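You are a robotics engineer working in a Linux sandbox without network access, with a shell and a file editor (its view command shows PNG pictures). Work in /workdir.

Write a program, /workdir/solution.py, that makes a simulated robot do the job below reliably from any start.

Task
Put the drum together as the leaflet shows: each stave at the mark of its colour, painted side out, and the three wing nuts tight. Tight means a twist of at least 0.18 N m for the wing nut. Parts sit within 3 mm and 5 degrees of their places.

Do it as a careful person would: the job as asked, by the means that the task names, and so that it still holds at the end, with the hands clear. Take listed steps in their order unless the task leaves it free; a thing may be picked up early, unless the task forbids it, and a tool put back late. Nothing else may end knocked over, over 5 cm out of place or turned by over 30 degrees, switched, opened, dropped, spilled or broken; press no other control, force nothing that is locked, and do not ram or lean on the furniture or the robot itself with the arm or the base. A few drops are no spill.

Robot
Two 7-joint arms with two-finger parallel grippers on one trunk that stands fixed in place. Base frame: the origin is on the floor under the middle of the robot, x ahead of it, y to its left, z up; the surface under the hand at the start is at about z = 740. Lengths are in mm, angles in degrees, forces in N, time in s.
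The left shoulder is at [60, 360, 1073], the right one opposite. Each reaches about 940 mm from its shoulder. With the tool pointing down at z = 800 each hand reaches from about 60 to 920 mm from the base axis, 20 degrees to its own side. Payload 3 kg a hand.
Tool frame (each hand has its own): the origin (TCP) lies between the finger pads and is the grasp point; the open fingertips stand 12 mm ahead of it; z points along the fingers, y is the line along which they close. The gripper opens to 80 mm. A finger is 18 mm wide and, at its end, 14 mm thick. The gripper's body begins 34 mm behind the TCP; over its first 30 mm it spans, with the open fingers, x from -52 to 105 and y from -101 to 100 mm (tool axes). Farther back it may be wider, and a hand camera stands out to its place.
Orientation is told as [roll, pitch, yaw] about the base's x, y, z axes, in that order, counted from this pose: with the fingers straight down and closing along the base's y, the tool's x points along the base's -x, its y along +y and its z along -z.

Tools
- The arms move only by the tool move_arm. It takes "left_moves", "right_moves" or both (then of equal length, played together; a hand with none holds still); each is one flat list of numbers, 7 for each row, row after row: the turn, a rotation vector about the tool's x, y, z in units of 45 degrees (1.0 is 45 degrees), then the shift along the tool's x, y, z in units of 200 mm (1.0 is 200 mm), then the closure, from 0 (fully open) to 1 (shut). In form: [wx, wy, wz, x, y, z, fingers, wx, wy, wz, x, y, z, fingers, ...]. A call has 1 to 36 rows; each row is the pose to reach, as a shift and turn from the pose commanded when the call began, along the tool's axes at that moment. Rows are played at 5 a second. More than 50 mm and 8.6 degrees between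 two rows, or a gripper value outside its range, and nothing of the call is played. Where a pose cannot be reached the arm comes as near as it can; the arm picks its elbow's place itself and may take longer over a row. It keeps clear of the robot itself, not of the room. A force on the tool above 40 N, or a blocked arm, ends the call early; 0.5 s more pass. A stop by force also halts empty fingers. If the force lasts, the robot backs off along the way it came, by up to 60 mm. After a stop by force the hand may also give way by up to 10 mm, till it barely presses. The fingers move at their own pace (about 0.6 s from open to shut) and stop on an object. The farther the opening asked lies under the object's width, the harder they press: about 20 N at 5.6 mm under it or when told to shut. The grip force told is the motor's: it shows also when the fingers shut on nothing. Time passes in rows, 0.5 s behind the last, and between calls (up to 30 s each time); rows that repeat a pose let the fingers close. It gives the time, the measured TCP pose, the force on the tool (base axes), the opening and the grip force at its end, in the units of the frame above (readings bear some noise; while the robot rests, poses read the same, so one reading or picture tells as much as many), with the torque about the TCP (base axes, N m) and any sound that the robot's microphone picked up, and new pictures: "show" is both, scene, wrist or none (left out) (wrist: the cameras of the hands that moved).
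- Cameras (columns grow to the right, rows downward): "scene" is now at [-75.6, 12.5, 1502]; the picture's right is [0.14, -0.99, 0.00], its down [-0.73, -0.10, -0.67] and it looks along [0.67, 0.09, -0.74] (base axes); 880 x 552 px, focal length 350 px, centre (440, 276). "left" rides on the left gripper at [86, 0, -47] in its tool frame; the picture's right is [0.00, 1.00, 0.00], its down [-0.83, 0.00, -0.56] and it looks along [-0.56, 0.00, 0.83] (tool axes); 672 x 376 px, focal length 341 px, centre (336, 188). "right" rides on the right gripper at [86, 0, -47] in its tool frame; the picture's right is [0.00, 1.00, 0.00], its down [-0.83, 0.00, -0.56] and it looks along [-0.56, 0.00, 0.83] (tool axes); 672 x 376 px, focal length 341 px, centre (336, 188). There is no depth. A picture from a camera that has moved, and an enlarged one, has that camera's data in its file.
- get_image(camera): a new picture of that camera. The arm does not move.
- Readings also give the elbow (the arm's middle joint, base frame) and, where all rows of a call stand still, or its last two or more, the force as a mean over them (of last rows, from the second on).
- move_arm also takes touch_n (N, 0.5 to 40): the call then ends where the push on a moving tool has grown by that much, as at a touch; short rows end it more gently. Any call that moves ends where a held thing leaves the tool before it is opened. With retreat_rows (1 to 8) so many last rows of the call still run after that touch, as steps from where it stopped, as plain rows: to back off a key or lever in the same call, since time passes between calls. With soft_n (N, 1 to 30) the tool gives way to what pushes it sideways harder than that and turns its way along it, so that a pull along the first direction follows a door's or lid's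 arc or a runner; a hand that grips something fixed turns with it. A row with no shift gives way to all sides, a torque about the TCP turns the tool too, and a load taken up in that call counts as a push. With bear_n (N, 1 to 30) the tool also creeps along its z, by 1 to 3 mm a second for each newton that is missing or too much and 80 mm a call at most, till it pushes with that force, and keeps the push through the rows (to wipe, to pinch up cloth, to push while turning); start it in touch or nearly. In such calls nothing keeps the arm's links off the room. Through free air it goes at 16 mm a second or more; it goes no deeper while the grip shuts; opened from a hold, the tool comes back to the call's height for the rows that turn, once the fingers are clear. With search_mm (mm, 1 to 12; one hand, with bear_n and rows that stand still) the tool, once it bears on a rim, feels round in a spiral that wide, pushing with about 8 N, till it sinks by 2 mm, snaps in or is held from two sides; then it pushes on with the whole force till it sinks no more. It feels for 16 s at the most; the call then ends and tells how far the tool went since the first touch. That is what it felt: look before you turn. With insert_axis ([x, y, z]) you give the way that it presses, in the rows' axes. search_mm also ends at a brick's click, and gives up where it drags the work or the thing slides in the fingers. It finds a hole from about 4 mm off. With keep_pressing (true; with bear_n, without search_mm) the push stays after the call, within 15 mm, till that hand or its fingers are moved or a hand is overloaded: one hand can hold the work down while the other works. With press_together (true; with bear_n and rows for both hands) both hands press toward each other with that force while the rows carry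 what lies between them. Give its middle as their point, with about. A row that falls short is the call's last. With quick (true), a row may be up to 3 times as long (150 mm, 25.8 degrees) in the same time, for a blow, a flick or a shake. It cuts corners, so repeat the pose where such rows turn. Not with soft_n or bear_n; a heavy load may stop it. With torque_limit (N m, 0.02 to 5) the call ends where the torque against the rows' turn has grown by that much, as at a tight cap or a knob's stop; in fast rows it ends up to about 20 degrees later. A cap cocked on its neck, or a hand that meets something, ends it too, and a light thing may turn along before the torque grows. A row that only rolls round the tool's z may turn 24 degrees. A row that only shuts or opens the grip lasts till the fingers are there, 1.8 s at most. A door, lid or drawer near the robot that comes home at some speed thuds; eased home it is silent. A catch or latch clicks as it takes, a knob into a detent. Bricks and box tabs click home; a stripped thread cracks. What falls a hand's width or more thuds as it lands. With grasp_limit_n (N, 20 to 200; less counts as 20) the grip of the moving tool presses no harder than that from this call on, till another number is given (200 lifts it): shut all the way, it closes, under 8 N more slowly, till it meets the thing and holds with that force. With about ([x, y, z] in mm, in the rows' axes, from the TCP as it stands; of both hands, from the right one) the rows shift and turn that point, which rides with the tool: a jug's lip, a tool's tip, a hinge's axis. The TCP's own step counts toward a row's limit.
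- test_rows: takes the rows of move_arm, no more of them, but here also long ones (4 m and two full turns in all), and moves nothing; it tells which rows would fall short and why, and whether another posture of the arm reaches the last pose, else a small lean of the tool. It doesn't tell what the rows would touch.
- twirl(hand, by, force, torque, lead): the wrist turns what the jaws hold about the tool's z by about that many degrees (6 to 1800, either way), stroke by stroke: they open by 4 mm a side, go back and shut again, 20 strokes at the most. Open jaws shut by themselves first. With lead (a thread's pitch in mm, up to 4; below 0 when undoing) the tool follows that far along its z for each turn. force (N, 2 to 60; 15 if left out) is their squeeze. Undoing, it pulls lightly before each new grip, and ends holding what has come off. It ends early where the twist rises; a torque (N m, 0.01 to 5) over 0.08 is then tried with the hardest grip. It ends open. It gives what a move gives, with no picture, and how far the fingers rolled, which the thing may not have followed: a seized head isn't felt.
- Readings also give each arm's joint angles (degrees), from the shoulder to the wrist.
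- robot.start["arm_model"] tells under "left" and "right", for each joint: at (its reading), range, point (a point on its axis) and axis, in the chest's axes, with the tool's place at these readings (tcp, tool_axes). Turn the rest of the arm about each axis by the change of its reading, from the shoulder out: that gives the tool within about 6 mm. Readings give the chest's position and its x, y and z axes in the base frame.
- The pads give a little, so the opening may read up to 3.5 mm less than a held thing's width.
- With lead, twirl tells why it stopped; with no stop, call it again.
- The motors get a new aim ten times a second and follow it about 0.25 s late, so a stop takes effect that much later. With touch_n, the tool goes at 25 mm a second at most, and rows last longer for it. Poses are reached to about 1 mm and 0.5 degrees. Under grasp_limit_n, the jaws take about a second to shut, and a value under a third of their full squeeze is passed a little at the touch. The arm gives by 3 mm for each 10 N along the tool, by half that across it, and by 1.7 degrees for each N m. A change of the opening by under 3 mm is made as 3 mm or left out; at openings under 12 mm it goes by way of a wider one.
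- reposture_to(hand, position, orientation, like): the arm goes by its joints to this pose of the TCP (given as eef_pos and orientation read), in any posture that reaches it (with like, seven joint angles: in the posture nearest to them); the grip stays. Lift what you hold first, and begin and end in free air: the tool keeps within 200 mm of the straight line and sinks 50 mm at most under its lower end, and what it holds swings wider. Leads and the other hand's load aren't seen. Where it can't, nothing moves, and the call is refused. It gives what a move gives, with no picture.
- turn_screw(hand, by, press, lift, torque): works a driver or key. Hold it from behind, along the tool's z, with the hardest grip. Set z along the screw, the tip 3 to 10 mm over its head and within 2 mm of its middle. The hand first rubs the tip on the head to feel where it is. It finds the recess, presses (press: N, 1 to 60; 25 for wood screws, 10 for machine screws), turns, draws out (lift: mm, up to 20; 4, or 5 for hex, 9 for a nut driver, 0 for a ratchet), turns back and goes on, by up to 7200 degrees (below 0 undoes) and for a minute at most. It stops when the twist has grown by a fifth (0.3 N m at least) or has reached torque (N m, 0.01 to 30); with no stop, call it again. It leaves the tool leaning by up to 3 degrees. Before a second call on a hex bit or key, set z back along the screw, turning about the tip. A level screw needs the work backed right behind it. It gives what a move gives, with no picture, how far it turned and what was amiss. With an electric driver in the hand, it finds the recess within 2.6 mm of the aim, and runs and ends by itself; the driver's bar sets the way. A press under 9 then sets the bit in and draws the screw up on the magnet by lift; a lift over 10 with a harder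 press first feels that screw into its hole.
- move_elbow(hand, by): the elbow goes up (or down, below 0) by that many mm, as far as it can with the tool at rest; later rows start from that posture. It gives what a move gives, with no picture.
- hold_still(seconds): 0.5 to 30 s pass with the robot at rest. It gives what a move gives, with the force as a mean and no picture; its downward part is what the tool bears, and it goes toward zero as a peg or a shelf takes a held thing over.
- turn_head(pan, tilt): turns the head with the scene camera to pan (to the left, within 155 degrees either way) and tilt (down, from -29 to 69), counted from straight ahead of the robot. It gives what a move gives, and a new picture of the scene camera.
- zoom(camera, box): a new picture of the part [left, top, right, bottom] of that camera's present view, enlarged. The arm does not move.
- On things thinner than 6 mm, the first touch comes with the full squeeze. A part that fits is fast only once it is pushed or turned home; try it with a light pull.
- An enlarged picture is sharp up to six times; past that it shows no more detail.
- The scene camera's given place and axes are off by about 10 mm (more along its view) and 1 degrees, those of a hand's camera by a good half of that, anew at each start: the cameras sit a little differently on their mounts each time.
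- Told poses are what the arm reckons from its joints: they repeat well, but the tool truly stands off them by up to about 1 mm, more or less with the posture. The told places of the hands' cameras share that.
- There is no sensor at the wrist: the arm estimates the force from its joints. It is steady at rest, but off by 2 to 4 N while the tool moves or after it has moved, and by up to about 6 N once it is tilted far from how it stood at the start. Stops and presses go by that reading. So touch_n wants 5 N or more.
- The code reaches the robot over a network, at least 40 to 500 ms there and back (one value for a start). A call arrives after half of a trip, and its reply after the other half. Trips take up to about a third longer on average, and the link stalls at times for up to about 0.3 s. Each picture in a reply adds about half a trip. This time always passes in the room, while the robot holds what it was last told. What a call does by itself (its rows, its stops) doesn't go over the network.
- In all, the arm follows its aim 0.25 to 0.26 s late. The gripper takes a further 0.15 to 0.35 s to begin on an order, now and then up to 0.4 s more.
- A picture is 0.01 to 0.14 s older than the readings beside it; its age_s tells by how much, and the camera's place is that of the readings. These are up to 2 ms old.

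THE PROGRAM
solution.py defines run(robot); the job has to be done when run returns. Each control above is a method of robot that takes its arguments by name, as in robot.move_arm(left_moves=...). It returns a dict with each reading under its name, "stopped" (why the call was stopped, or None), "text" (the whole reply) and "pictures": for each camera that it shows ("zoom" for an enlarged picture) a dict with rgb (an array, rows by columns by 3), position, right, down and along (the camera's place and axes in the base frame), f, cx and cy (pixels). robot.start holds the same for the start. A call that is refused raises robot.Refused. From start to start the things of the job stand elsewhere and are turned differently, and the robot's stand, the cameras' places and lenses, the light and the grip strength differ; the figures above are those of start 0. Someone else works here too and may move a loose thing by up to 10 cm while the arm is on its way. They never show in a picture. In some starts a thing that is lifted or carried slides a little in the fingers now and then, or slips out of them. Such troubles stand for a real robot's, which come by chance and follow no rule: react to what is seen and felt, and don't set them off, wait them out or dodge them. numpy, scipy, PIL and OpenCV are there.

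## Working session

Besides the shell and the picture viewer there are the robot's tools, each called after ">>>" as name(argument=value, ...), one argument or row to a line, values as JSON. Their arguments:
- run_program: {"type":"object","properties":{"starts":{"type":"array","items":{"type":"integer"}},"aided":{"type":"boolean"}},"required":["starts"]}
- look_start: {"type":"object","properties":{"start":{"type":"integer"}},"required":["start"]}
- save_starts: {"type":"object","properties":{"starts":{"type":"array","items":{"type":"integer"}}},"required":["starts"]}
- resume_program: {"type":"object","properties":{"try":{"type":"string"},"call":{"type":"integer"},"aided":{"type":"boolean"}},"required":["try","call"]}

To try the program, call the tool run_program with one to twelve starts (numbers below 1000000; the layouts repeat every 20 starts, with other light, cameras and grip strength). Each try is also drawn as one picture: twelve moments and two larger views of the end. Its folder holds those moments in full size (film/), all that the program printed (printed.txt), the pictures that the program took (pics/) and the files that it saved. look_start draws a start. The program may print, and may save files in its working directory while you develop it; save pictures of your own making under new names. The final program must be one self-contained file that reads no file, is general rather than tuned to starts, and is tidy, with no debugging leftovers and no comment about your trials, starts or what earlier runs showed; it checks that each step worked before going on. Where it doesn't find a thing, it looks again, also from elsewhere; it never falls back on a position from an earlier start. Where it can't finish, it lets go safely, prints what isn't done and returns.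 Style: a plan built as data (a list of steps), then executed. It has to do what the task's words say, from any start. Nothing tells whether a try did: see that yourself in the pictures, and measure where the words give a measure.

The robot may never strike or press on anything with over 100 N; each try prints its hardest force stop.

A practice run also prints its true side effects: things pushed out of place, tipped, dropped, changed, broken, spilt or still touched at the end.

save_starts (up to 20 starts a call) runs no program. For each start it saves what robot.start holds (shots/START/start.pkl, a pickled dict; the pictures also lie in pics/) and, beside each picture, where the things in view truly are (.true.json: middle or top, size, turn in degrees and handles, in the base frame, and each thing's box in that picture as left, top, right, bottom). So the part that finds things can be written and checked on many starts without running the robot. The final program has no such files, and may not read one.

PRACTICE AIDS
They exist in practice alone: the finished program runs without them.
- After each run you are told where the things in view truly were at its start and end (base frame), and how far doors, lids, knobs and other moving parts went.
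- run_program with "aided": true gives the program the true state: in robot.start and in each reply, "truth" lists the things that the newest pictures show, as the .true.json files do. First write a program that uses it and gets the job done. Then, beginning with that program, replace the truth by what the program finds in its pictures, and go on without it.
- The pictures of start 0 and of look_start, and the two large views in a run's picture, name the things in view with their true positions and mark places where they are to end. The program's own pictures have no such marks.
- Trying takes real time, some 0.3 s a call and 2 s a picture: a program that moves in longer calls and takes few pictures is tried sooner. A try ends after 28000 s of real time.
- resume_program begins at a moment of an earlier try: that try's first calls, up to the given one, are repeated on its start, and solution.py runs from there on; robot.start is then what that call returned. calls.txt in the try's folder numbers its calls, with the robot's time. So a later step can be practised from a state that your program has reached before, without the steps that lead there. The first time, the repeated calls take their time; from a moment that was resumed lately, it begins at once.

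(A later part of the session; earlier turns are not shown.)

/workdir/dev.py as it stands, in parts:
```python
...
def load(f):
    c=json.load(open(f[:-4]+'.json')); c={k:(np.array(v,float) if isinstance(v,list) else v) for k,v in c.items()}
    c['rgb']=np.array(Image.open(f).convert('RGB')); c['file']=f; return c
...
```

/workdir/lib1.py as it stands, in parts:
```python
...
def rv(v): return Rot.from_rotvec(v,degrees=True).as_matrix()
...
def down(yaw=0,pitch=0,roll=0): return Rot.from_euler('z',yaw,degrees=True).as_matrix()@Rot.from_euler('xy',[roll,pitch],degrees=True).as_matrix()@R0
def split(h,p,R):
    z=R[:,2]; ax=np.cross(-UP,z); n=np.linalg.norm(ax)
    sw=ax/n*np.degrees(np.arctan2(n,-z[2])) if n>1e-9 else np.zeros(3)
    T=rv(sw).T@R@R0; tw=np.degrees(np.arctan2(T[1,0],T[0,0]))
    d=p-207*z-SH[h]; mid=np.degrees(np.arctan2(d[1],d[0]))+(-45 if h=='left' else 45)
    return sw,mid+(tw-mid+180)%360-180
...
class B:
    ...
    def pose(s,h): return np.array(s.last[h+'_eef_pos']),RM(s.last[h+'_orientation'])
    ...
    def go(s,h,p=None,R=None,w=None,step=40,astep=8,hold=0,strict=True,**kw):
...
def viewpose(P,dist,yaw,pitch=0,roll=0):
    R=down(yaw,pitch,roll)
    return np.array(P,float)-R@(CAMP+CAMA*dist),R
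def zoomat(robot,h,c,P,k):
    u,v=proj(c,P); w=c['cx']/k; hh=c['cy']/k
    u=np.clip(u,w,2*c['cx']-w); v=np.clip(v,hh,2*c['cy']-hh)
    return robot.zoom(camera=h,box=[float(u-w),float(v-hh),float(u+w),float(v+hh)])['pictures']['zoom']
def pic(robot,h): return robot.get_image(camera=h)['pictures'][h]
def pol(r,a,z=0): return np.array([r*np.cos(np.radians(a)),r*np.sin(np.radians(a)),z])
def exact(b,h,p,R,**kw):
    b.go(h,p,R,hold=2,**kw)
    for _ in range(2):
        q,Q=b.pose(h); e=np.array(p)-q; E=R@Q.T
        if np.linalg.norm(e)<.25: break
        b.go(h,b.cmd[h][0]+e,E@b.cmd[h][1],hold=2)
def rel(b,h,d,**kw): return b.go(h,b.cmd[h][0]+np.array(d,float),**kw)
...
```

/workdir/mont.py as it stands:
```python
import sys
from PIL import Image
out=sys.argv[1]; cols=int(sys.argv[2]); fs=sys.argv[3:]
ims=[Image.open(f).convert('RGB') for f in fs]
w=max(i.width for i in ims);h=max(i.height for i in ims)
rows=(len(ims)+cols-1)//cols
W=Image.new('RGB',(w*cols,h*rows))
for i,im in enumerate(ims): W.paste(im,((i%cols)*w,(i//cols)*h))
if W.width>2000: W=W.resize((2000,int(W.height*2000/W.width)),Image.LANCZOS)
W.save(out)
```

View /workdir/v/all_a.png

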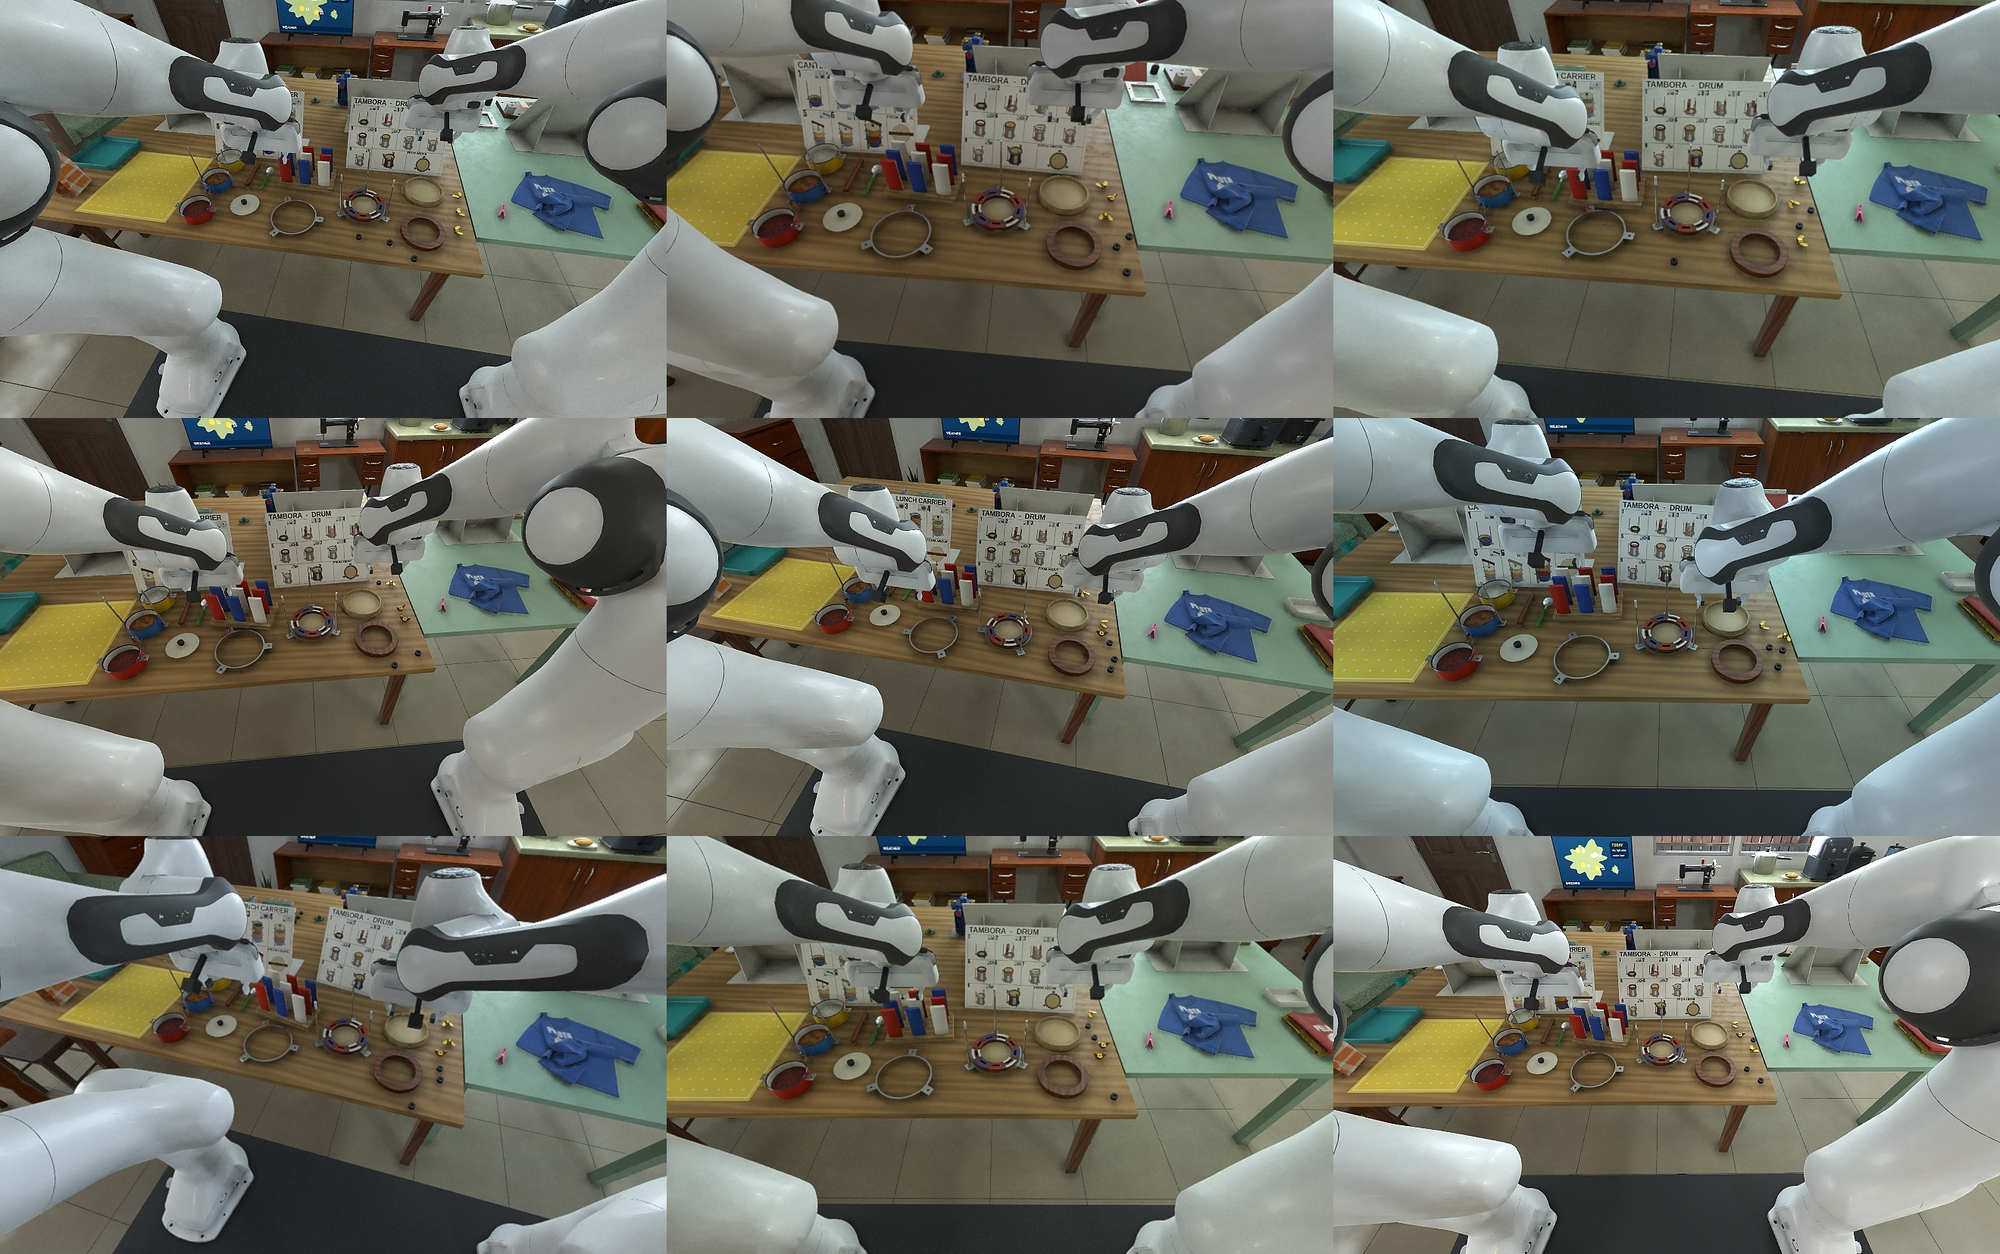

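```bash
cd /workdir; cat > tl.py <<'E'
import json,glob,numpy as np,pickle
for s in range(20):
    T={}
    for f in glob.glob(f'shots/{s}/pics/*.true.json'):
        for t in json.load(open(f))['things']:
            T[(t['name'],tuple(t['centre']))]=t
    st=[t for t in T.values() if 'stave' in t['name']]
    o=f'{s}: '
    for t in T.values():
        if 'stave' in t['name']: continue
        o+=f"{t['name'].split()[-1]}({t['centre'][0]:.0f},{t['centre'][1]:.0f}"+(f",{t['yaw']:.0f}" if t['name'] in('drum base','tension hoop') else '')+') '
    c=np.mean([t['centre'] for t in st],0)
    S=pickle.load(open(f'shots/{s}/start.pkl','rb'))
    print(o,'rack',len(st),c[:2].round(),st[0]['yaw'],'z',st[0]['foot_top_z'])
print(S.keys()); print(S['text']); print(S['arm_model'])
E
python tl.py
```

```text
0: base(644,5,-90) ring(538,-213) head(754,-229) hoop(544,267,-60) buffer(421,-178) buffer(482,12) buffer(474,-97)  rack 9 [757. 255.] -89.0 z [748.0, 880.0]
1: base(598,55,-90) ring(477,-169) head(675,-150) hoop(483,324,-90) buffer(482,-291) buffer(401,-306) buffer(523,-333)  rack 9 [678. 305.] -92.0 z [748.0, 880.0]
2: base(644,5,-90) ring(509,-199) head(725,-200) hoop(551,268,-65) buffer(689,-379) buffer(619,-331) buffer(459,31)  rack 9 [710. 263.] -88.0 z [748.0, 880.0]
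3: base(644,5,-90) ring(536,-221) head(725,-200) hoop(544,266,-60) buffer(461,-354) buffer(419,-262) buffer(853,-296)  rack 9 [704. 264.] -100.0 z [748.0, 880.0]
4: base(576,108,4) ring(513,-131) head(709,-111) hoop(508,364,5) buffer(483,-259) buffer(527,-274) buffer(597,-264)  rack 9 [709. 350.] -86.0 z [748.0, 880.0]
5: base(644,5,-90) ring(525,-210) head(712,-200) hoop(544,266,-60) buffer(506,-331) buffer(583,-322) buffer(571,-361)  rack 9 [764. 280.] -87.0 z [748.0, 880.0]
6: base(594,155,-90) ring(481,-42) head(675,-50) hoop(494,416,-60) buffer(368,-99) buffer(529,-175) buffer(485,-177)  rack 9 [663. 400.] -99.0 z [748.0, 880.0]
7: base(634,9,-88) ring(528,-200) head(723,-208) hoop(537,289,-93) buffer(702,-336) buffer(762,-326) buffer(455,-342)  rack 9 [742. 279.] -84.0 z [748.0, 880.0]
8: base(644,5,-90) ring(535,-199) head(725,-200) hoop(544,267,-60) buffer(537,-321) buffer(483,-360) buffer(696,-384)  rack 9 [729. 257.] -97.0 z [748.0, 880.0]
9: base(583,109,-92) ring(457,-108) head(675,-100) hoop(494,366,-60) buffer(535,-236) buffer(736,-260) buffer(466,-258)  rack 9 [680. 353.] -98.0 z [748.0, 880.0]
10: base(654,110,-89) ring(529,-94) head(729,-98) hoop(544,366,-60) buffer(448,24) buffer(475,-234) buffer(624,-242)  rack 9 [740. 362.] -105.0 z [748.0, 880.0]
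11: base(694,55,-90) ring(574,-151) head(769,-155) hoop(594,316,-60) buffer(495,-294) buffer(579,-275) buffer(622,-272)  rack 9 [750. 309.] -97.0 z [748.0, 880.0]
12: base(594,55,-90) ring(475,-160) head(675,-150) hoop(483,300,91) buffer(514,-318) buffer(365,-231) buffer(633,-308)  rack 9 [736. 305.] -88.0 z [748.0, 880.0]
13: base(488,62,90) ring(461,-153) head(661,-154) hoop(494,316,-60) buffer(504,-306) buffer(390,-299) buffer(445,-311)  rack 9 [652. 321.] -96.0 z [748.0, 880.0]
14: base(644,5,-90) ring(534,-195) head(725,-200) hoop(544,267,-60) buffer(545,-354) buffer(454,7) buffer(798,-351)  rack 9 [694. 265.] -103.0 z [748.0, 880.0]
15: base(644,105,-90) ring(534,-104) head(722,-104) hoop(540,362,-59) buffer(532,-219) buffer(516,65) buffer(422,-204)  rack 9 [718. 376.] -84.0 z [748.0, 880.0]
16: base(594,55,-90) ring(418,-203) head(675,-150) hoop(494,316,-60) buffer(454,52) buffer(559,-214) buffer(758,-14)  rack 9 [687. 314.] -73.0 z [748.0, 880.0]
17: base(594,55,-90) ring(458,-157) head(672,-159) hoop(494,317,-60) buffer(391,5) buffer(394,47) buffer(396,-312)  rack 9 [711. 320.] -76.0 z [748.0, 880.0]
18: base(644,105,-90) ring(533,-101) head(725,-100) hoop(544,366,-60) buffer(535,-237) buffer(437,-247) buffer(486,-223)  rack 9 [700. 346.] -92.0 z [748.0, 880.0]
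19: base(594,55,-90) ring(453,-211) head(675,-150) hoop(494,316,-60) buffer(388,-80) buffer(418,21) buffer(597,-305)  rack 9 [693. 310.] -92.0 z [748.0, 880.0]
dict_keys(['stopped', 'text', 'clock', 'left_eef_pos', 'left_orientation', 'left_contact_force', 'left_moment', 'left_gripper_width', 'left_gripper_force', 'left_joint angles', 'left_elbow', 'right_eef_pos', 'right_orientation', 'right_contact_force', 'right_moment', 'right_gripper_width', 'right_gripper_force', 'right_joint angles', 'right_elbow', 'chest position', 'chest axes', 'head pan, tilt', 'pictures', 'arm_model'])
clock: 0.0
left_eef_pos: [610.1, 313.3, 1007.0]
left_orientation: [0.0, -0.1, 0.0]
left_contact_force: [0.0, 0.0, 0.0]
left_moment: [0.0, 0.0, 0.0]
left_gripper_width: 80.1
left_gripper_force: 0.0
left_joint angles: [5.1, 4.7, -0.2, 122.6, 0.0, 52.5, 4.9]
left_elbow: [168.2, 351.0, 1381.0]
right_eef_pos: [641.9, -118.2, 1074.5]
right_orientation: [0.1, -0.1, -0.1]
right_contact_force: [0.0, 0.0, 0.0]
right_moment: [0.0, 0.0, 0.0]
right_gripper_width: 80.1
right_gripper_force: 0.2
right_joint angles: [17.2, 14.2, 5.9, 99.5, -1.5, 66.3, 23.7]
right_elbow: [206.9, -306.0, 1359.0]
chest position: [0.2, -0.0, 1072.9]
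chest axes: [[1.0, 0.0, 0.0], [0.0, 1.0, 0.0], [0.0, 0.0, 1.0]]
head pan, tilt: [11.1, 49.7]
{'left': {'at': [5.07, 4.73, -0.21, 122.62, 0.01, 52.55, 4.9], 'range': [[-164.0, 164.0], [-99.0, 99.0], [-164.0, 164.0], [6.0, 174.0], [-164.0, 164.0], [-33.0, 179.0], [-209.0, 119.0]], 'point': [[60.0, 360.0, 0.0], [60.0, 360.0, 0.0], [85.9, 357.7, 314.9], [167.9, 350.7, 308.1], [521.9, 320.7, 140.8], [521.9, 320.7, 140.8], [609.8, 313.2, 33.9]], 'axis': [[0.0, 0.0, -1.0], [0.0884, 0.9961, 0.0], [-0.0821, 0.0073, -0.9966], [0.0848, 0.9964, 0.0003], [-0.7921, 0.0672, 0.6066], [0.0846, 0.9964, 0.0001], [-0.0019, 0.0, 1.0]], 'slides': [False, False, False, False, False, False, False], 'tcp': [610.0, 313.2, -66.1], 'tool_axes': [[-1.0, -0.0008, -0.0019], [-0.0008, 1.0, 0.0], [0.0019, 0.0, -1.0]]}, 'right': {'at': [17.19, 14.15, 5.92, 99.5, -1.53, 66.32, 23.65], 'range': [[-164.0, 164.0], [-99.0, 99.0], [-164.0, 164.0], [6.0, 174.0], [-164.0, 164.0], [-33.0, 179.0], [-209.0, 119.0]], 'point': [[60.0, -360.0, 0.0], [60.0, -360.0, 0.0], [133.8, -337.2, 306.4], [207.3, -305.5, 286.4], [561.0, -153.7, 208.4], [561.0, -153.7, 208.4], [641.9, -118.4, 101.5]], 'axis': [[0.0, 0.0, 1.0], [-0.2955, 0.9553, 0.0], [0.2335, 0.0722, 0.9697], [-0.3895, 0.9207, 0.0252], [0.8401, 0.3664, -0.3999], [-0.3994, 0.9168, 0.0008], [0.0013, 0.0014, -1.0]], 'slides': [False, False, False, False, False, False, False], 'tcp': [642.0, -118.3, 1.5], 'tool_axes': [[-1.0, 0.0019, -0.0013], [0.0019, 1.0, 0.0014], [0.0013, 0.0014, -1.0]]}}
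```

```bash
cd /workdir; python mont.py v/a.png 2 runs/003_start0/pics/00[5-8]_zoom.png
```

```text
(no output)
```

View /workdir/v/a.png

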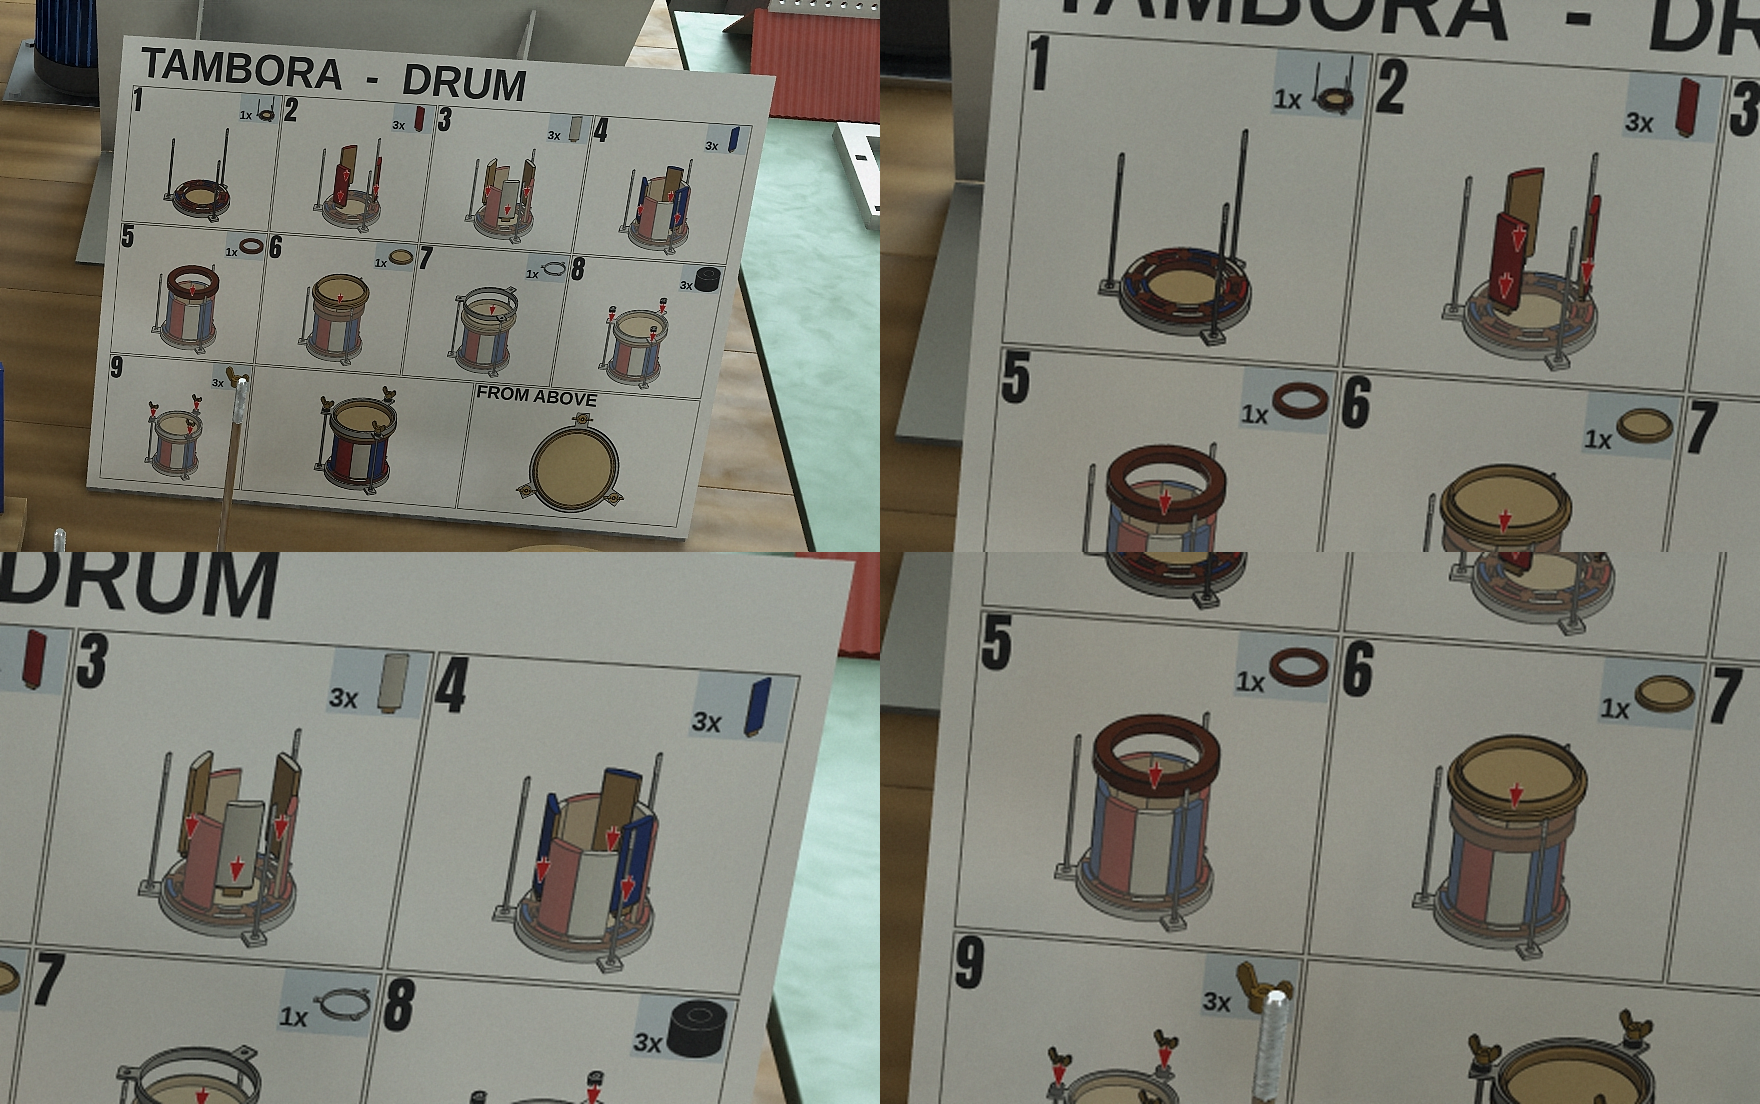

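```bash
cd /workdir; cat lib1.py > solution.py; cat >> solution.py <<'E'
def frame(ax,lean):
    # tool leaning by `lean` towards ax (camera on the ax side)
    ax=np.array(ax,float); z=-(np.cos(np.radians(lean))*UP+np.sin(np.radians(lean))*ax); x=ax*np.cos(np.radians(lean))-UP*np.sin(np.radians(lean))
    return np.stack([x,np.cross(z,x),z],1)
def run(robot):
    b=B(robot); h='right'
    b.go('left',[400,550,1100])
    ax=np.array([0.156,-0.988,0]); N=np.array([561.5,-328.1,748.5]); W=N+17.5*ax
    R=frame(ax,22); p=W-R[:,2]*6.5
    b.go(h,p+[0,0,150],R,w=54); exact(b,h,p+[0,0,30],R); pic(robot,h)
    rel(b,h,[0,0,-30],step=8,hold=2); pic(robot,h)
    b.go(h,w=0,hold=4); pic(robot,h)
    rel(b,h,[0,0,100],step=20); pic(robot,h)
    ax2=pol(1,90)
    R2=frame(ax2,-52)
    S=np.array([420,-300,740.])
    b.go(h,[480,-330,900],frame(pol(1,0),0))
    b.go(h,S+[0,0,100],R2); b.go(h,S+[0,0,35],R2,step=20)
    c=pic(robot,'scene'); zoomat(robot,'scene',c,S+[0,0,50],3)
    rel(b,h,[0,0,-20],step=3,touch_n=6); pic(robot,h)
    b.go(h,w=56,hold=4); pic(robot,h)
    rel(b,h,[0,0,80],step=20); pic(robot,h)
    p,R=viewpose(S,130,90); b.go(h,p+[0,0,60],R); b.go(h,p,R,hold=2); c=pic(robot,h); zoomat(robot,h,c,S+[0,0,10],3)
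E
```

```text
(no output)
```

>>> run_program(
  starts=[0],
)

```text
start 0: the program crashed; ended at 17 s after 13 calls; force stops 0; side effects: none; picture: runs/011_start0/film.png
truly, at the start (base frame, mm): drum base middle [644.0, 5.0, 840.0], turned -90.0 degrees; red stave middle [709.0, 332.0, 814.0], turned -89.0 degrees; white stave middle [757.0, 255.0, 814.0], turned -89.0 degrees; blue stave middle [805.0, 179.0, 814.0], turned -89.0 degrees; red stave middle [759.0, 177.0, 814.0], turned -89.0 degrees; white stave middle [801.0, 335.0, 814.0], turned -89.0 degrees; blue stave middle [711.0, 254.0, 814.0], turned -89.0 degrees; red stave middle [803.0, 257.0, 814.0], turned -89.0 degrees; white stave middle [713.0, 176.0, 814.0], turned -89.0 degrees; blue stave middle [755.0, 333.0, 814.0], turned -89.0 degrees; bearing ring middle [538.0, -213.0, 750.0], turned -95.0 degrees; drum head middle [754.0, -229.0, 751.0], turned -95.0 degrees; tension hoop middle [544.0, 267.0, 748.0], turned -60.0 degrees; buffer middle [421.0, -178.0, 746.0], turned -21.0 degrees; buffer middle [482.0, 12.0, 746.0], turned -109.0 degrees; buffer middle [474.0, -97.0, 746.0], turned 31.0 degrees
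truly, at the end (base frame, mm): drum base middle [644.0, 5.0, 840.0], turned -90.0 degrees; red stave middle [709.0, 332.0, 814.0], turned -89.0 degrees; white stave middle [757.0, 255.0, 814.0], turned -89.0 degrees; blue stave middle [805.0, 179.0, 814.0], turned -89.0 degrees; red stave middle [759.0, 177.0, 814.0], turned -89.0 degrees; white stave middle [801.0, 335.0, 814.0], turned -89.0 degrees; blue stave middle [711.0, 254.0, 814.0], turned -89.0 degrees; red stave middle [803.0, 257.0, 814.0], turned -89.0 degrees; white stave middle [713.0, 176.0, 814.0], turned -89.0 degrees; blue stave middle [755.0, 333.0, 814.0], turned -89.0 degrees; bearing ring middle [538.0, -212.0, 750.0], turned -95.0 degrees; drum head middle [754.0, -229.0, 751.0], turned -95.0 degrees; tension hoop middle [544.0, 267.0, 748.0], turned -60.0 degrees; buffer middle [421.0, -178.0, 746.0], turned -21.0 degrees; buffer middle [482.0, 12.0, 746.0], turned -109.0 degrees; buffer middle [474.0, -97.0, 746.0], turned 31.0 degrees
64.9, -347.7, 904.6] [0.1, -22.2, 99.3] F [-1.3, 1.3, 1.4] M [0.05, -0.14, -0.03] w 54.0 0.1 q [-10, 11, 6, 132, 28, 47, -124] []
[ 564.6 -347.8  784.5] right t 7.0 at [564.5, -348.8, 784.2] [0.2, -22.1, 98.9] F [0.4, -0.5, 2.5] M [-0.01, 0.12, 0.05] w 54.0 0.0 q [-11, 27, 9, 130, 34, 33, -132] ['left_mean force: [1.14, 1.54, -0.56]', 'right_mean force: [0.8, -0.35, 1.38]']
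[ 564.7 -346.8  784.9] right t 8.3 at [565.0, -347.3, 785.2] [-0.4, -22.1, 99.1] F [-0.5, 1.6, 1.4] M [-0.15, -0.01, 0.03] w 54.0 0.2 q [-11, 27, 9, 130, 34, 33, -133] ['left_mean force: [1.23, 1.44, -0.26]', 'right_mean force: [-0.29, 1.16, 1.65]']
[ 564.3 -347.3  784.2] right t 9.6 at [564.2, -347.4, 784.3] [0.2, -21.6, 98.9] F [0.2, 1.6, 0.2] M [-0.2, 0.04, 0.07] w 54.0 0.0 q [-11, 27, 8, 130, 33, 33, -132] ['left_mean force: [1.11, 1.41, -0.3]', 'right_mean force: [0.15, 1.66, 0.34]']
[ 564.3 -347.3  754.2] right t 11.8 at [564.6, -348.0, 754.5] [0.1, -21.6, 98.9] F [0.7, -1.5, 2.8] M [0.06, 0.09, 0.02] w 54.0 0.0 q [-11, 32, 9, 128, 34, 30, -134] ['left_mean force: [0.9, 1.44, -0.35]', 'right_mean force: [0.39, -0.67, 2.58]']
[ 564.3 -347.3  754.2] right t 14.1 at [564.2, -347.5, 754.5] [0.1, -21.9, 99.0] F [-0.7, 0.2, 3.6] M [0.11, 0.05, 0.06] w 39.4 20.5 q [-12, 32, 10, 128, 34, 30, -134] ['left_mean force: [0.73, 1.48, -0.27]', 'right_mean force: [-0.31, -0.27, 3.66]']
[ 564.3 -347.3  854.2] right t 16.1 at [564.0, -347.1, 853.8] [0.1, -21.8, 98.9] F [1.3, -0.1, 2.2] M [0.12, 0.12, 0.14] w 32.4 0.0 q [-11, 17, 8, 132, 30, 40, -127] []
[ 480. -330.  900.] right t 17.0 at [562.6, -347.2, 855.0] [-0.4, -21.8, 100.2] F [0.2, -0.8, 1.1] M [0.1, 0.06, 0.04] w 0.0 14.1 q [-12, 17, 8, 132, 30, 40, -128] ['stopped in row 1 (right hand): the held thing left the tool; the commanded pose is now the measured one']
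Traceback (most recent call last):
  File "solution.py", line 86, in run
    b.go(h,[480,-330,900],frame(pol(1,0),0))
    ~~~~^^^^^^^^^^^^^^^^^^^^^^^^^^^^^^^^^^^^
  File "solution.py", line 43, in go
    if strict and 'touch_n' not in kw and 'torque_limit' not in kw and 'bear_n' not in kw: raise RuntimeError('fell short')
                                                                                           ^^^^^^^^^^^^^^^^^^^^^^^^^^^^^^^^
RuntimeError: fell short
```

```bash
cd /workdir; cat runs/011_start0/calls.txt | cut -c1-150; python mont.py v/a.png 2 runs/011_start0/pics/0{0[1-9],1*}_right.png
```

```text
1 2.0 s move_arm
2 5.3 s move_arm
3 7.0 s move_arm
4 8.3 s move_arm
5 9.6 s move_arm
6 9.8 s get_image
7 11.8 s move_arm
8 11.9 s get_image
9 14.1 s move_arm
10 14.3 s get_image
11 16.1 s move_arm
12 16.3 s get_image
13 17.0 s move_arm
```

View /workdir/v/a.png

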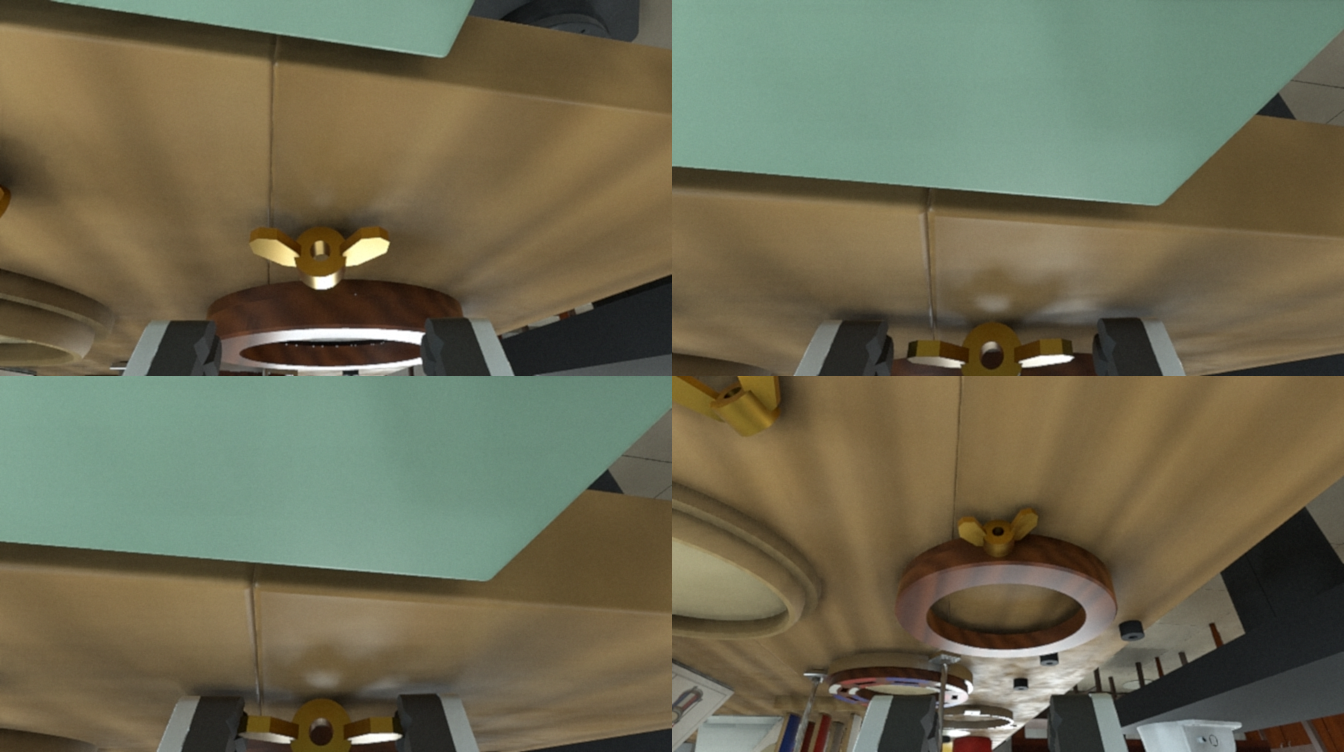

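```bash
cd /workdir; cat lib1.py > solution.py; cat >> solution.py <<'E'
def run(robot):
    b=B(robot); h='right'
    for k in range(8):
        rel(b,h,[0,0,12],step=12,strict=False)
        c=pic(robot,h)
        if k<2: robot.zoom(camera=h,box=[220,260,420,376])
E
```

```text
(no output)
```

>>> resume_program(
  try="runs/011_start0",
  call=9,
)

```text
start 0: the program ran to its end; ended at 24 s after 18 calls; force stops 0; side effects: none; picture: runs/012_start0/film.png
truly, at the start (base frame, mm): drum base middle [644.0, 5.0, 840.0], turned -90.0 degrees; red stave middle [709.0, 332.0, 814.0], turned -89.0 degrees; white stave middle [757.0, 255.0, 814.0], turned -89.0 degrees; blue stave middle [805.0, 179.0, 814.0], turned -89.0 degrees; red stave middle [759.0, 177.0, 814.0], turned -89.0 degrees; white stave middle [801.0, 335.0, 814.0], turned -89.0 degrees; blue stave middle [711.0, 254.0, 814.0], turned -89.0 degrees; red stave middle [803.0, 257.0, 814.0], turned -89.0 degrees; white stave middle [713.0, 176.0, 814.0], turned -89.0 degrees; blue stave middle [755.0, 333.0, 814.0], turned -89.0 degrees; bearing ring middle [538.0, -213.0, 750.0], turned -95.0 degrees; drum head middle [754.0, -229.0, 751.0], turned -95.0 degrees; tension hoop middle [544.0, 267.0, 748.0], turned -60.0 degrees; buffer middle [421.0, -178.0, 746.0], turned -21.0 degrees; buffer middle [482.0, 12.0, 746.0], turned -109.0 degrees; buffer middle [474.0, -97.0, 746.0], turned 31.0 degrees
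truly, at the end (base frame, mm): drum base middle [644.0, 5.0, 840.0], turned -90.0 degrees; red stave middle [709.0, 332.0, 814.0], turned -89.0 degrees; white stave middle [757.0, 255.0, 814.0], turned -89.0 degrees; blue stave middle [805.0, 179.0, 814.0], turned -89.0 degrees; red stave middle [759.0, 177.0, 814.0], turned -89.0 degrees; white stave middle [801.0, 335.0, 814.0], turned -89.0 degrees; blue stave middle [711.0, 254.0, 814.0], turned -89.0 degrees; red stave middle [803.0, 257.0, 814.0], turned -89.0 degrees; white stave middle [713.0, 176.0, 814.0], turned -89.0 degrees; blue stave middle [755.0, 333.0, 814.0], turned -89.0 degrees; bearing ring middle [538.0, -212.0, 750.0], turned -95.0 degrees; drum head middle [754.0, -229.0, 751.0], turned -95.0 degrees; tension hoop middle [544.0, 267.0, 748.0], turned -60.0 degrees; buffer middle [421.0, -178.0, 746.0], turned -21.0 degrees; buffer middle [482.0, 12.0, 746.0], turned -109.0 degrees; buffer middle [474.0, -97.0, 746.0], turned 31.0 degrees
[ 564.1 -347.7  766.5] right t 15.0 at [564.1, -347.6, 765.8] [0.1, -21.9, 98.9] F [-1.6, 2.6, -0.3] M [-0.02, -0.2, -0.2] w 39.4 20.3 q [-12, 30, 9, 129, 34, 31, -133] []
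[ 564.1 -347.7  778.5] right t 16.5 at [564.6, -347.4, 778.7] [0.0, -21.8, 99.0] F [-1.1, 0.5, -2.1] M [-0.03, -0.23, -0.25] w 39.4 19.6 q [-11, 28, 9, 130, 34, 32, -132] []
[ 564.1 -347.7  790.5] right t 18.0 at [564.1, -347.0, 789.6] [0.1, -21.8, 98.9] F [1.0, -0.6, -1.1] M [0.09, 0.06, -0.12] w 39.4 19.1 q [-11, 26, 9, 130, 33, 33, -131] []
[ 564.1 -347.7  802.5] right t 19.1 at [564.0, -347.1, 801.5] [0.1, -21.8, 99.0] F [0.5, 0.3, 0.2] M [-0.02, -0.08, -0.16] w 39.4 20.2 q [-11, 24, 9, 131, 32, 34, -130] []
[ 564.1 -347.7  814.5] right t 20.3 at [564.2, -347.1, 814.3] [0.1, -21.8, 98.9] F [-1.5, -1.1, -0.4] M [0.22, -0.23, -0.22] w 39.4 20.1 q [-11, 22, 9, 131, 32, 36, -130] []
[ 564.1 -347.7  826.5] right t 21.5 at [563.9, -347.0, 825.8] [0.1, -21.8, 98.9] F [-1.8, -1.0, 0.1] M [0.18, -0.18, -0.03] w 39.4 19.8 q [-11, 21, 9, 132, 31, 37, -129] []
[ 564.1 -347.7  838.5] right t 22.7 at [563.8, -347.3, 838.1] [0.1, -21.8, 99.0] F [-1.3, -1.7, -0.3] M [0.4, -0.13, -0.05] w 39.4 19.9 q [-11, 19, 8, 132, 31, 38, -128] []
[ 564.1 -347.7  850.5] right t 23.8 at [564.2, -347.1, 849.8] [0.1, -21.8, 98.9] F [-2.1, -2.0, 0.4] M [0.38, -0.16, -0.2] w 32.4 0.1 q [-11, 18, 8, 132, 30, 40, -127] []
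```

```bash
cd /workdir; ls runs/012_start0/pics | grep png | tr '\n' ' '; python mont.py v/a.png 2 $(ls runs/012_start0/pics/*zoom.png) $(ls runs/012_start0/pics/*_right.png | tail -2); tail -30 runs/012_start0/log.txt
```

```text
014_right.png 015_zoom.png 017_right.png 018_zoom.png 021_right.png 023_right.png 025_right.png 027_right.png 030_right.png 032_right.png right_gripper_force: 19.9
right_joint angles: [-11.3, 19.2, 8.5, 131.7, 30.8, 38.4, -128.0]
right_elbow: [239.9, -383.1, 1344.9]
right joints allow a turn about the tool's z of: [260.0, -140.0]
chest position: [0.0, 0.0, 1073.0]
chest axes: [[1.0, 0.0, 0.0], [0.0, 1.0, 0.0], [0.0, 0.0, 1.0]]
head pan, tilt: [8.1, 47.7]

clock: 23.8
left_eef_pos: [399.8, 549.6, 1099.7]
left_orientation: [0.0, 0.0, 0.1]
left_contact_force: [-0.3, 0.8, -0.3]
left_moment: [-0.06, -0.23, 0.17]
left_gripper_width: 79.9
left_gripper_force: 0.0
left_joint angles: [-10.4, -30.6, -16.7, 143.3, -9.2, 66.6, -21.1]
left_elbow: [-35.9, 367.0, 1385.0]
right_eef_pos: [564.2, -347.1, 849.8]
right_orientation: [0.1, -21.8, 98.9]
right_contact_force: [-2.1, -2.0, 0.4]
right_moment: [0.38, -0.16, -0.2]
right_gripper_width: 32.4
right_gripper_force: 0.1
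right_joint angles: [-11.3, 17.6, 8.3, 131.9, 30.3, 39.6, -127.2]
right_elbow: [232.0, -382.0, 1350.0]
right joints allow a turn about the tool's z of: [260.0, -140.0]
chest position: [0.0, 0.0, 1073.0]
chest axes: [[1.0, 0.0, 0.0], [0.0, 1.0, 0.0], [0.0, 0.0, 1.0]]
head pan, tilt: [8.1, 47.7]
```

View /workdir/v/a.png

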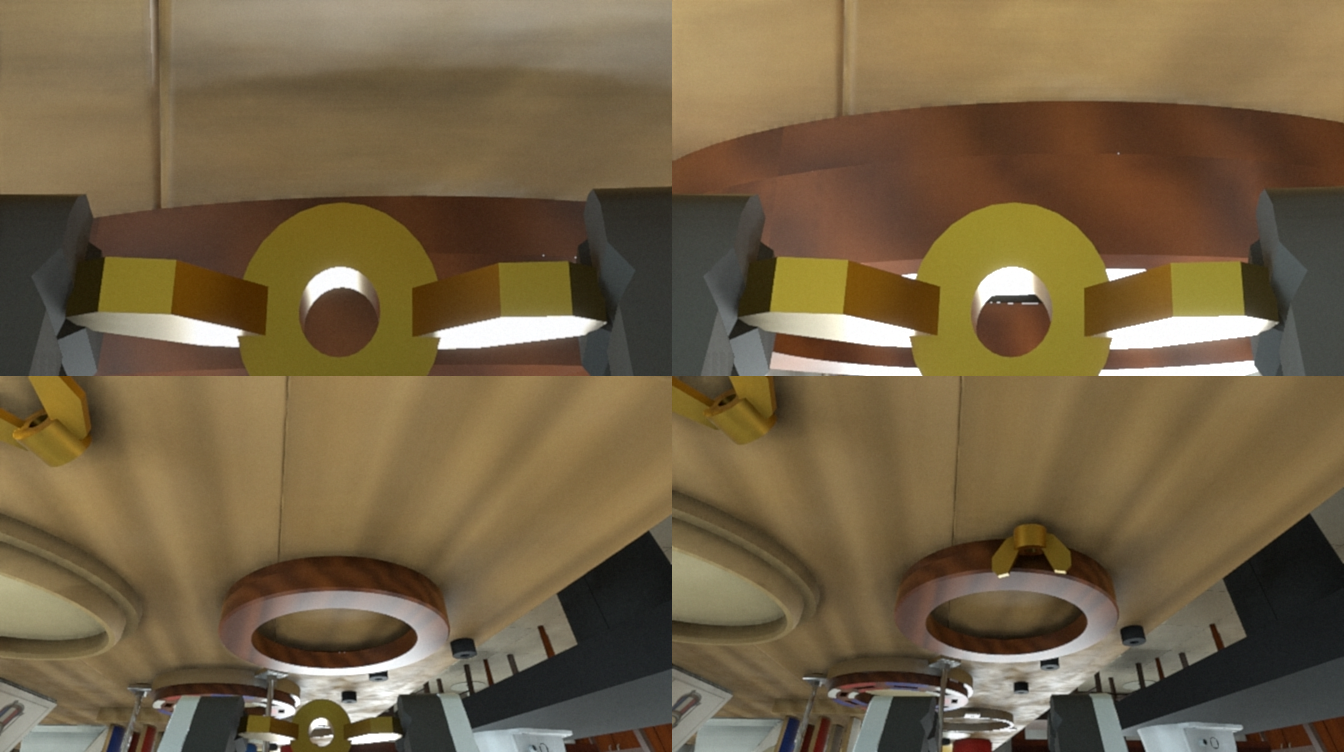

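```bash
cd /workdir; cat >> lib1.py <<'E'
def frame(ax,lean):
    ax=np.array(ax,float); z=-(np.cos(np.radians(lean))*UP+np.sin(np.radians(lean))*ax); x=ax*np.cos(np.radians(lean))-UP*np.sin(np.radians(lean))
    return np.stack([x,np.cross(z,x),z],1)
def truth(r,name):
    T=r.get('truth') or []
    if isinstance(T,dict): T=T.get('things',T)
    print([ (t['centre'],t['tilt'],t['yaw']) for t in T if name in t['name']])
E
cat lib1.py > solution.py; cat >> solution.py <<'E'
def run(robot):
    b=B(robot); h='right'
    b.go('left',[400,550,1100])
    for name,C,r,top,w,dz in (('ring',[537.4,-212.3,0],67.3,761,40,2),('head',[753.5,-228.7,0],73.4,762,18,2)):
        a=180; p=np.array(C)+pol(r,a,top+dz); R=down(a-90)
        b.go(h,p+[0,0,150],R,w=w); exact(b,h,p+[0,0,25],R); pic(robot,h)
        rel(b,h,[0,0,-25],step=8,hold=1); b.go(h,w=0,hold=4); pic(robot,h)
        rel(b,h,[0,0,200],step=25,hold=2,strict=False); pic(robot,h)
        r_=robot.get_image(camera='scene'); truth(r_,name)
        if b.last['right_gripper_force']>10:
            q,_=b.pose(h)
            b.go(h,[480,-230,1150],down(90),hold=1); 
            b.go(h,[480,-230,1150],rv([0,80,0])@down(90),hold=2)
            r_=robot.get_image(camera='scene'); truth(r_,name); c=r_['pictures']['scene']; zoomat(robot,'scene',c,[480,-230,1080],3); zoomat(robot,'scene',c,[480,-230,1130],6)
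            b.go(h,[480,-230,1150],down(90),hold=1); 
            b.go(h,p+[0,0,30],R); rel(b,h,[0,0,-31],step=8,touch_n=8)
        b.go(h,w=w,hold=3); rel(b,h,[0,0,120])
    p=np.array([421,-178,753.5]); R=down(0)
    b.go(h,p+[0,0,150],R,w=36); exact(b,h,p+[0,0,25],R); pic(robot,h)
    rel(b,h,[0,0,-25],step=8,hold=1); b.go(h,w=0,hold=4); pic(robot,h)
    rel(b,h,[0,0,200],step=25,hold=2,strict=False); pic(robot,h)
    b.go(h,p+[0,0,20],strict=False); b.go(h,p,step=6); b.go(h,w=36,hold=3); rel(b,h,[0,0,120])
    ax=np.array([0.156,-0.988,0]); N=np.array([561.5,-328.1,748.5]); W=N+17.5*ax
    R=frame(ax,22); p=W-R[:,2]*6.5
    b.go(h,p+[0,0,150],R,w=54); exact(b,h,p+[0,0,30],R)
    rel(b,h,[0,0,-30],step=8,hold=2)
    b.go(h,w=0,hold=4)
    rel(b,h,[0,0,160],step=20,strict=False); pic(robot,h)
E
```

```text
(no output)
```

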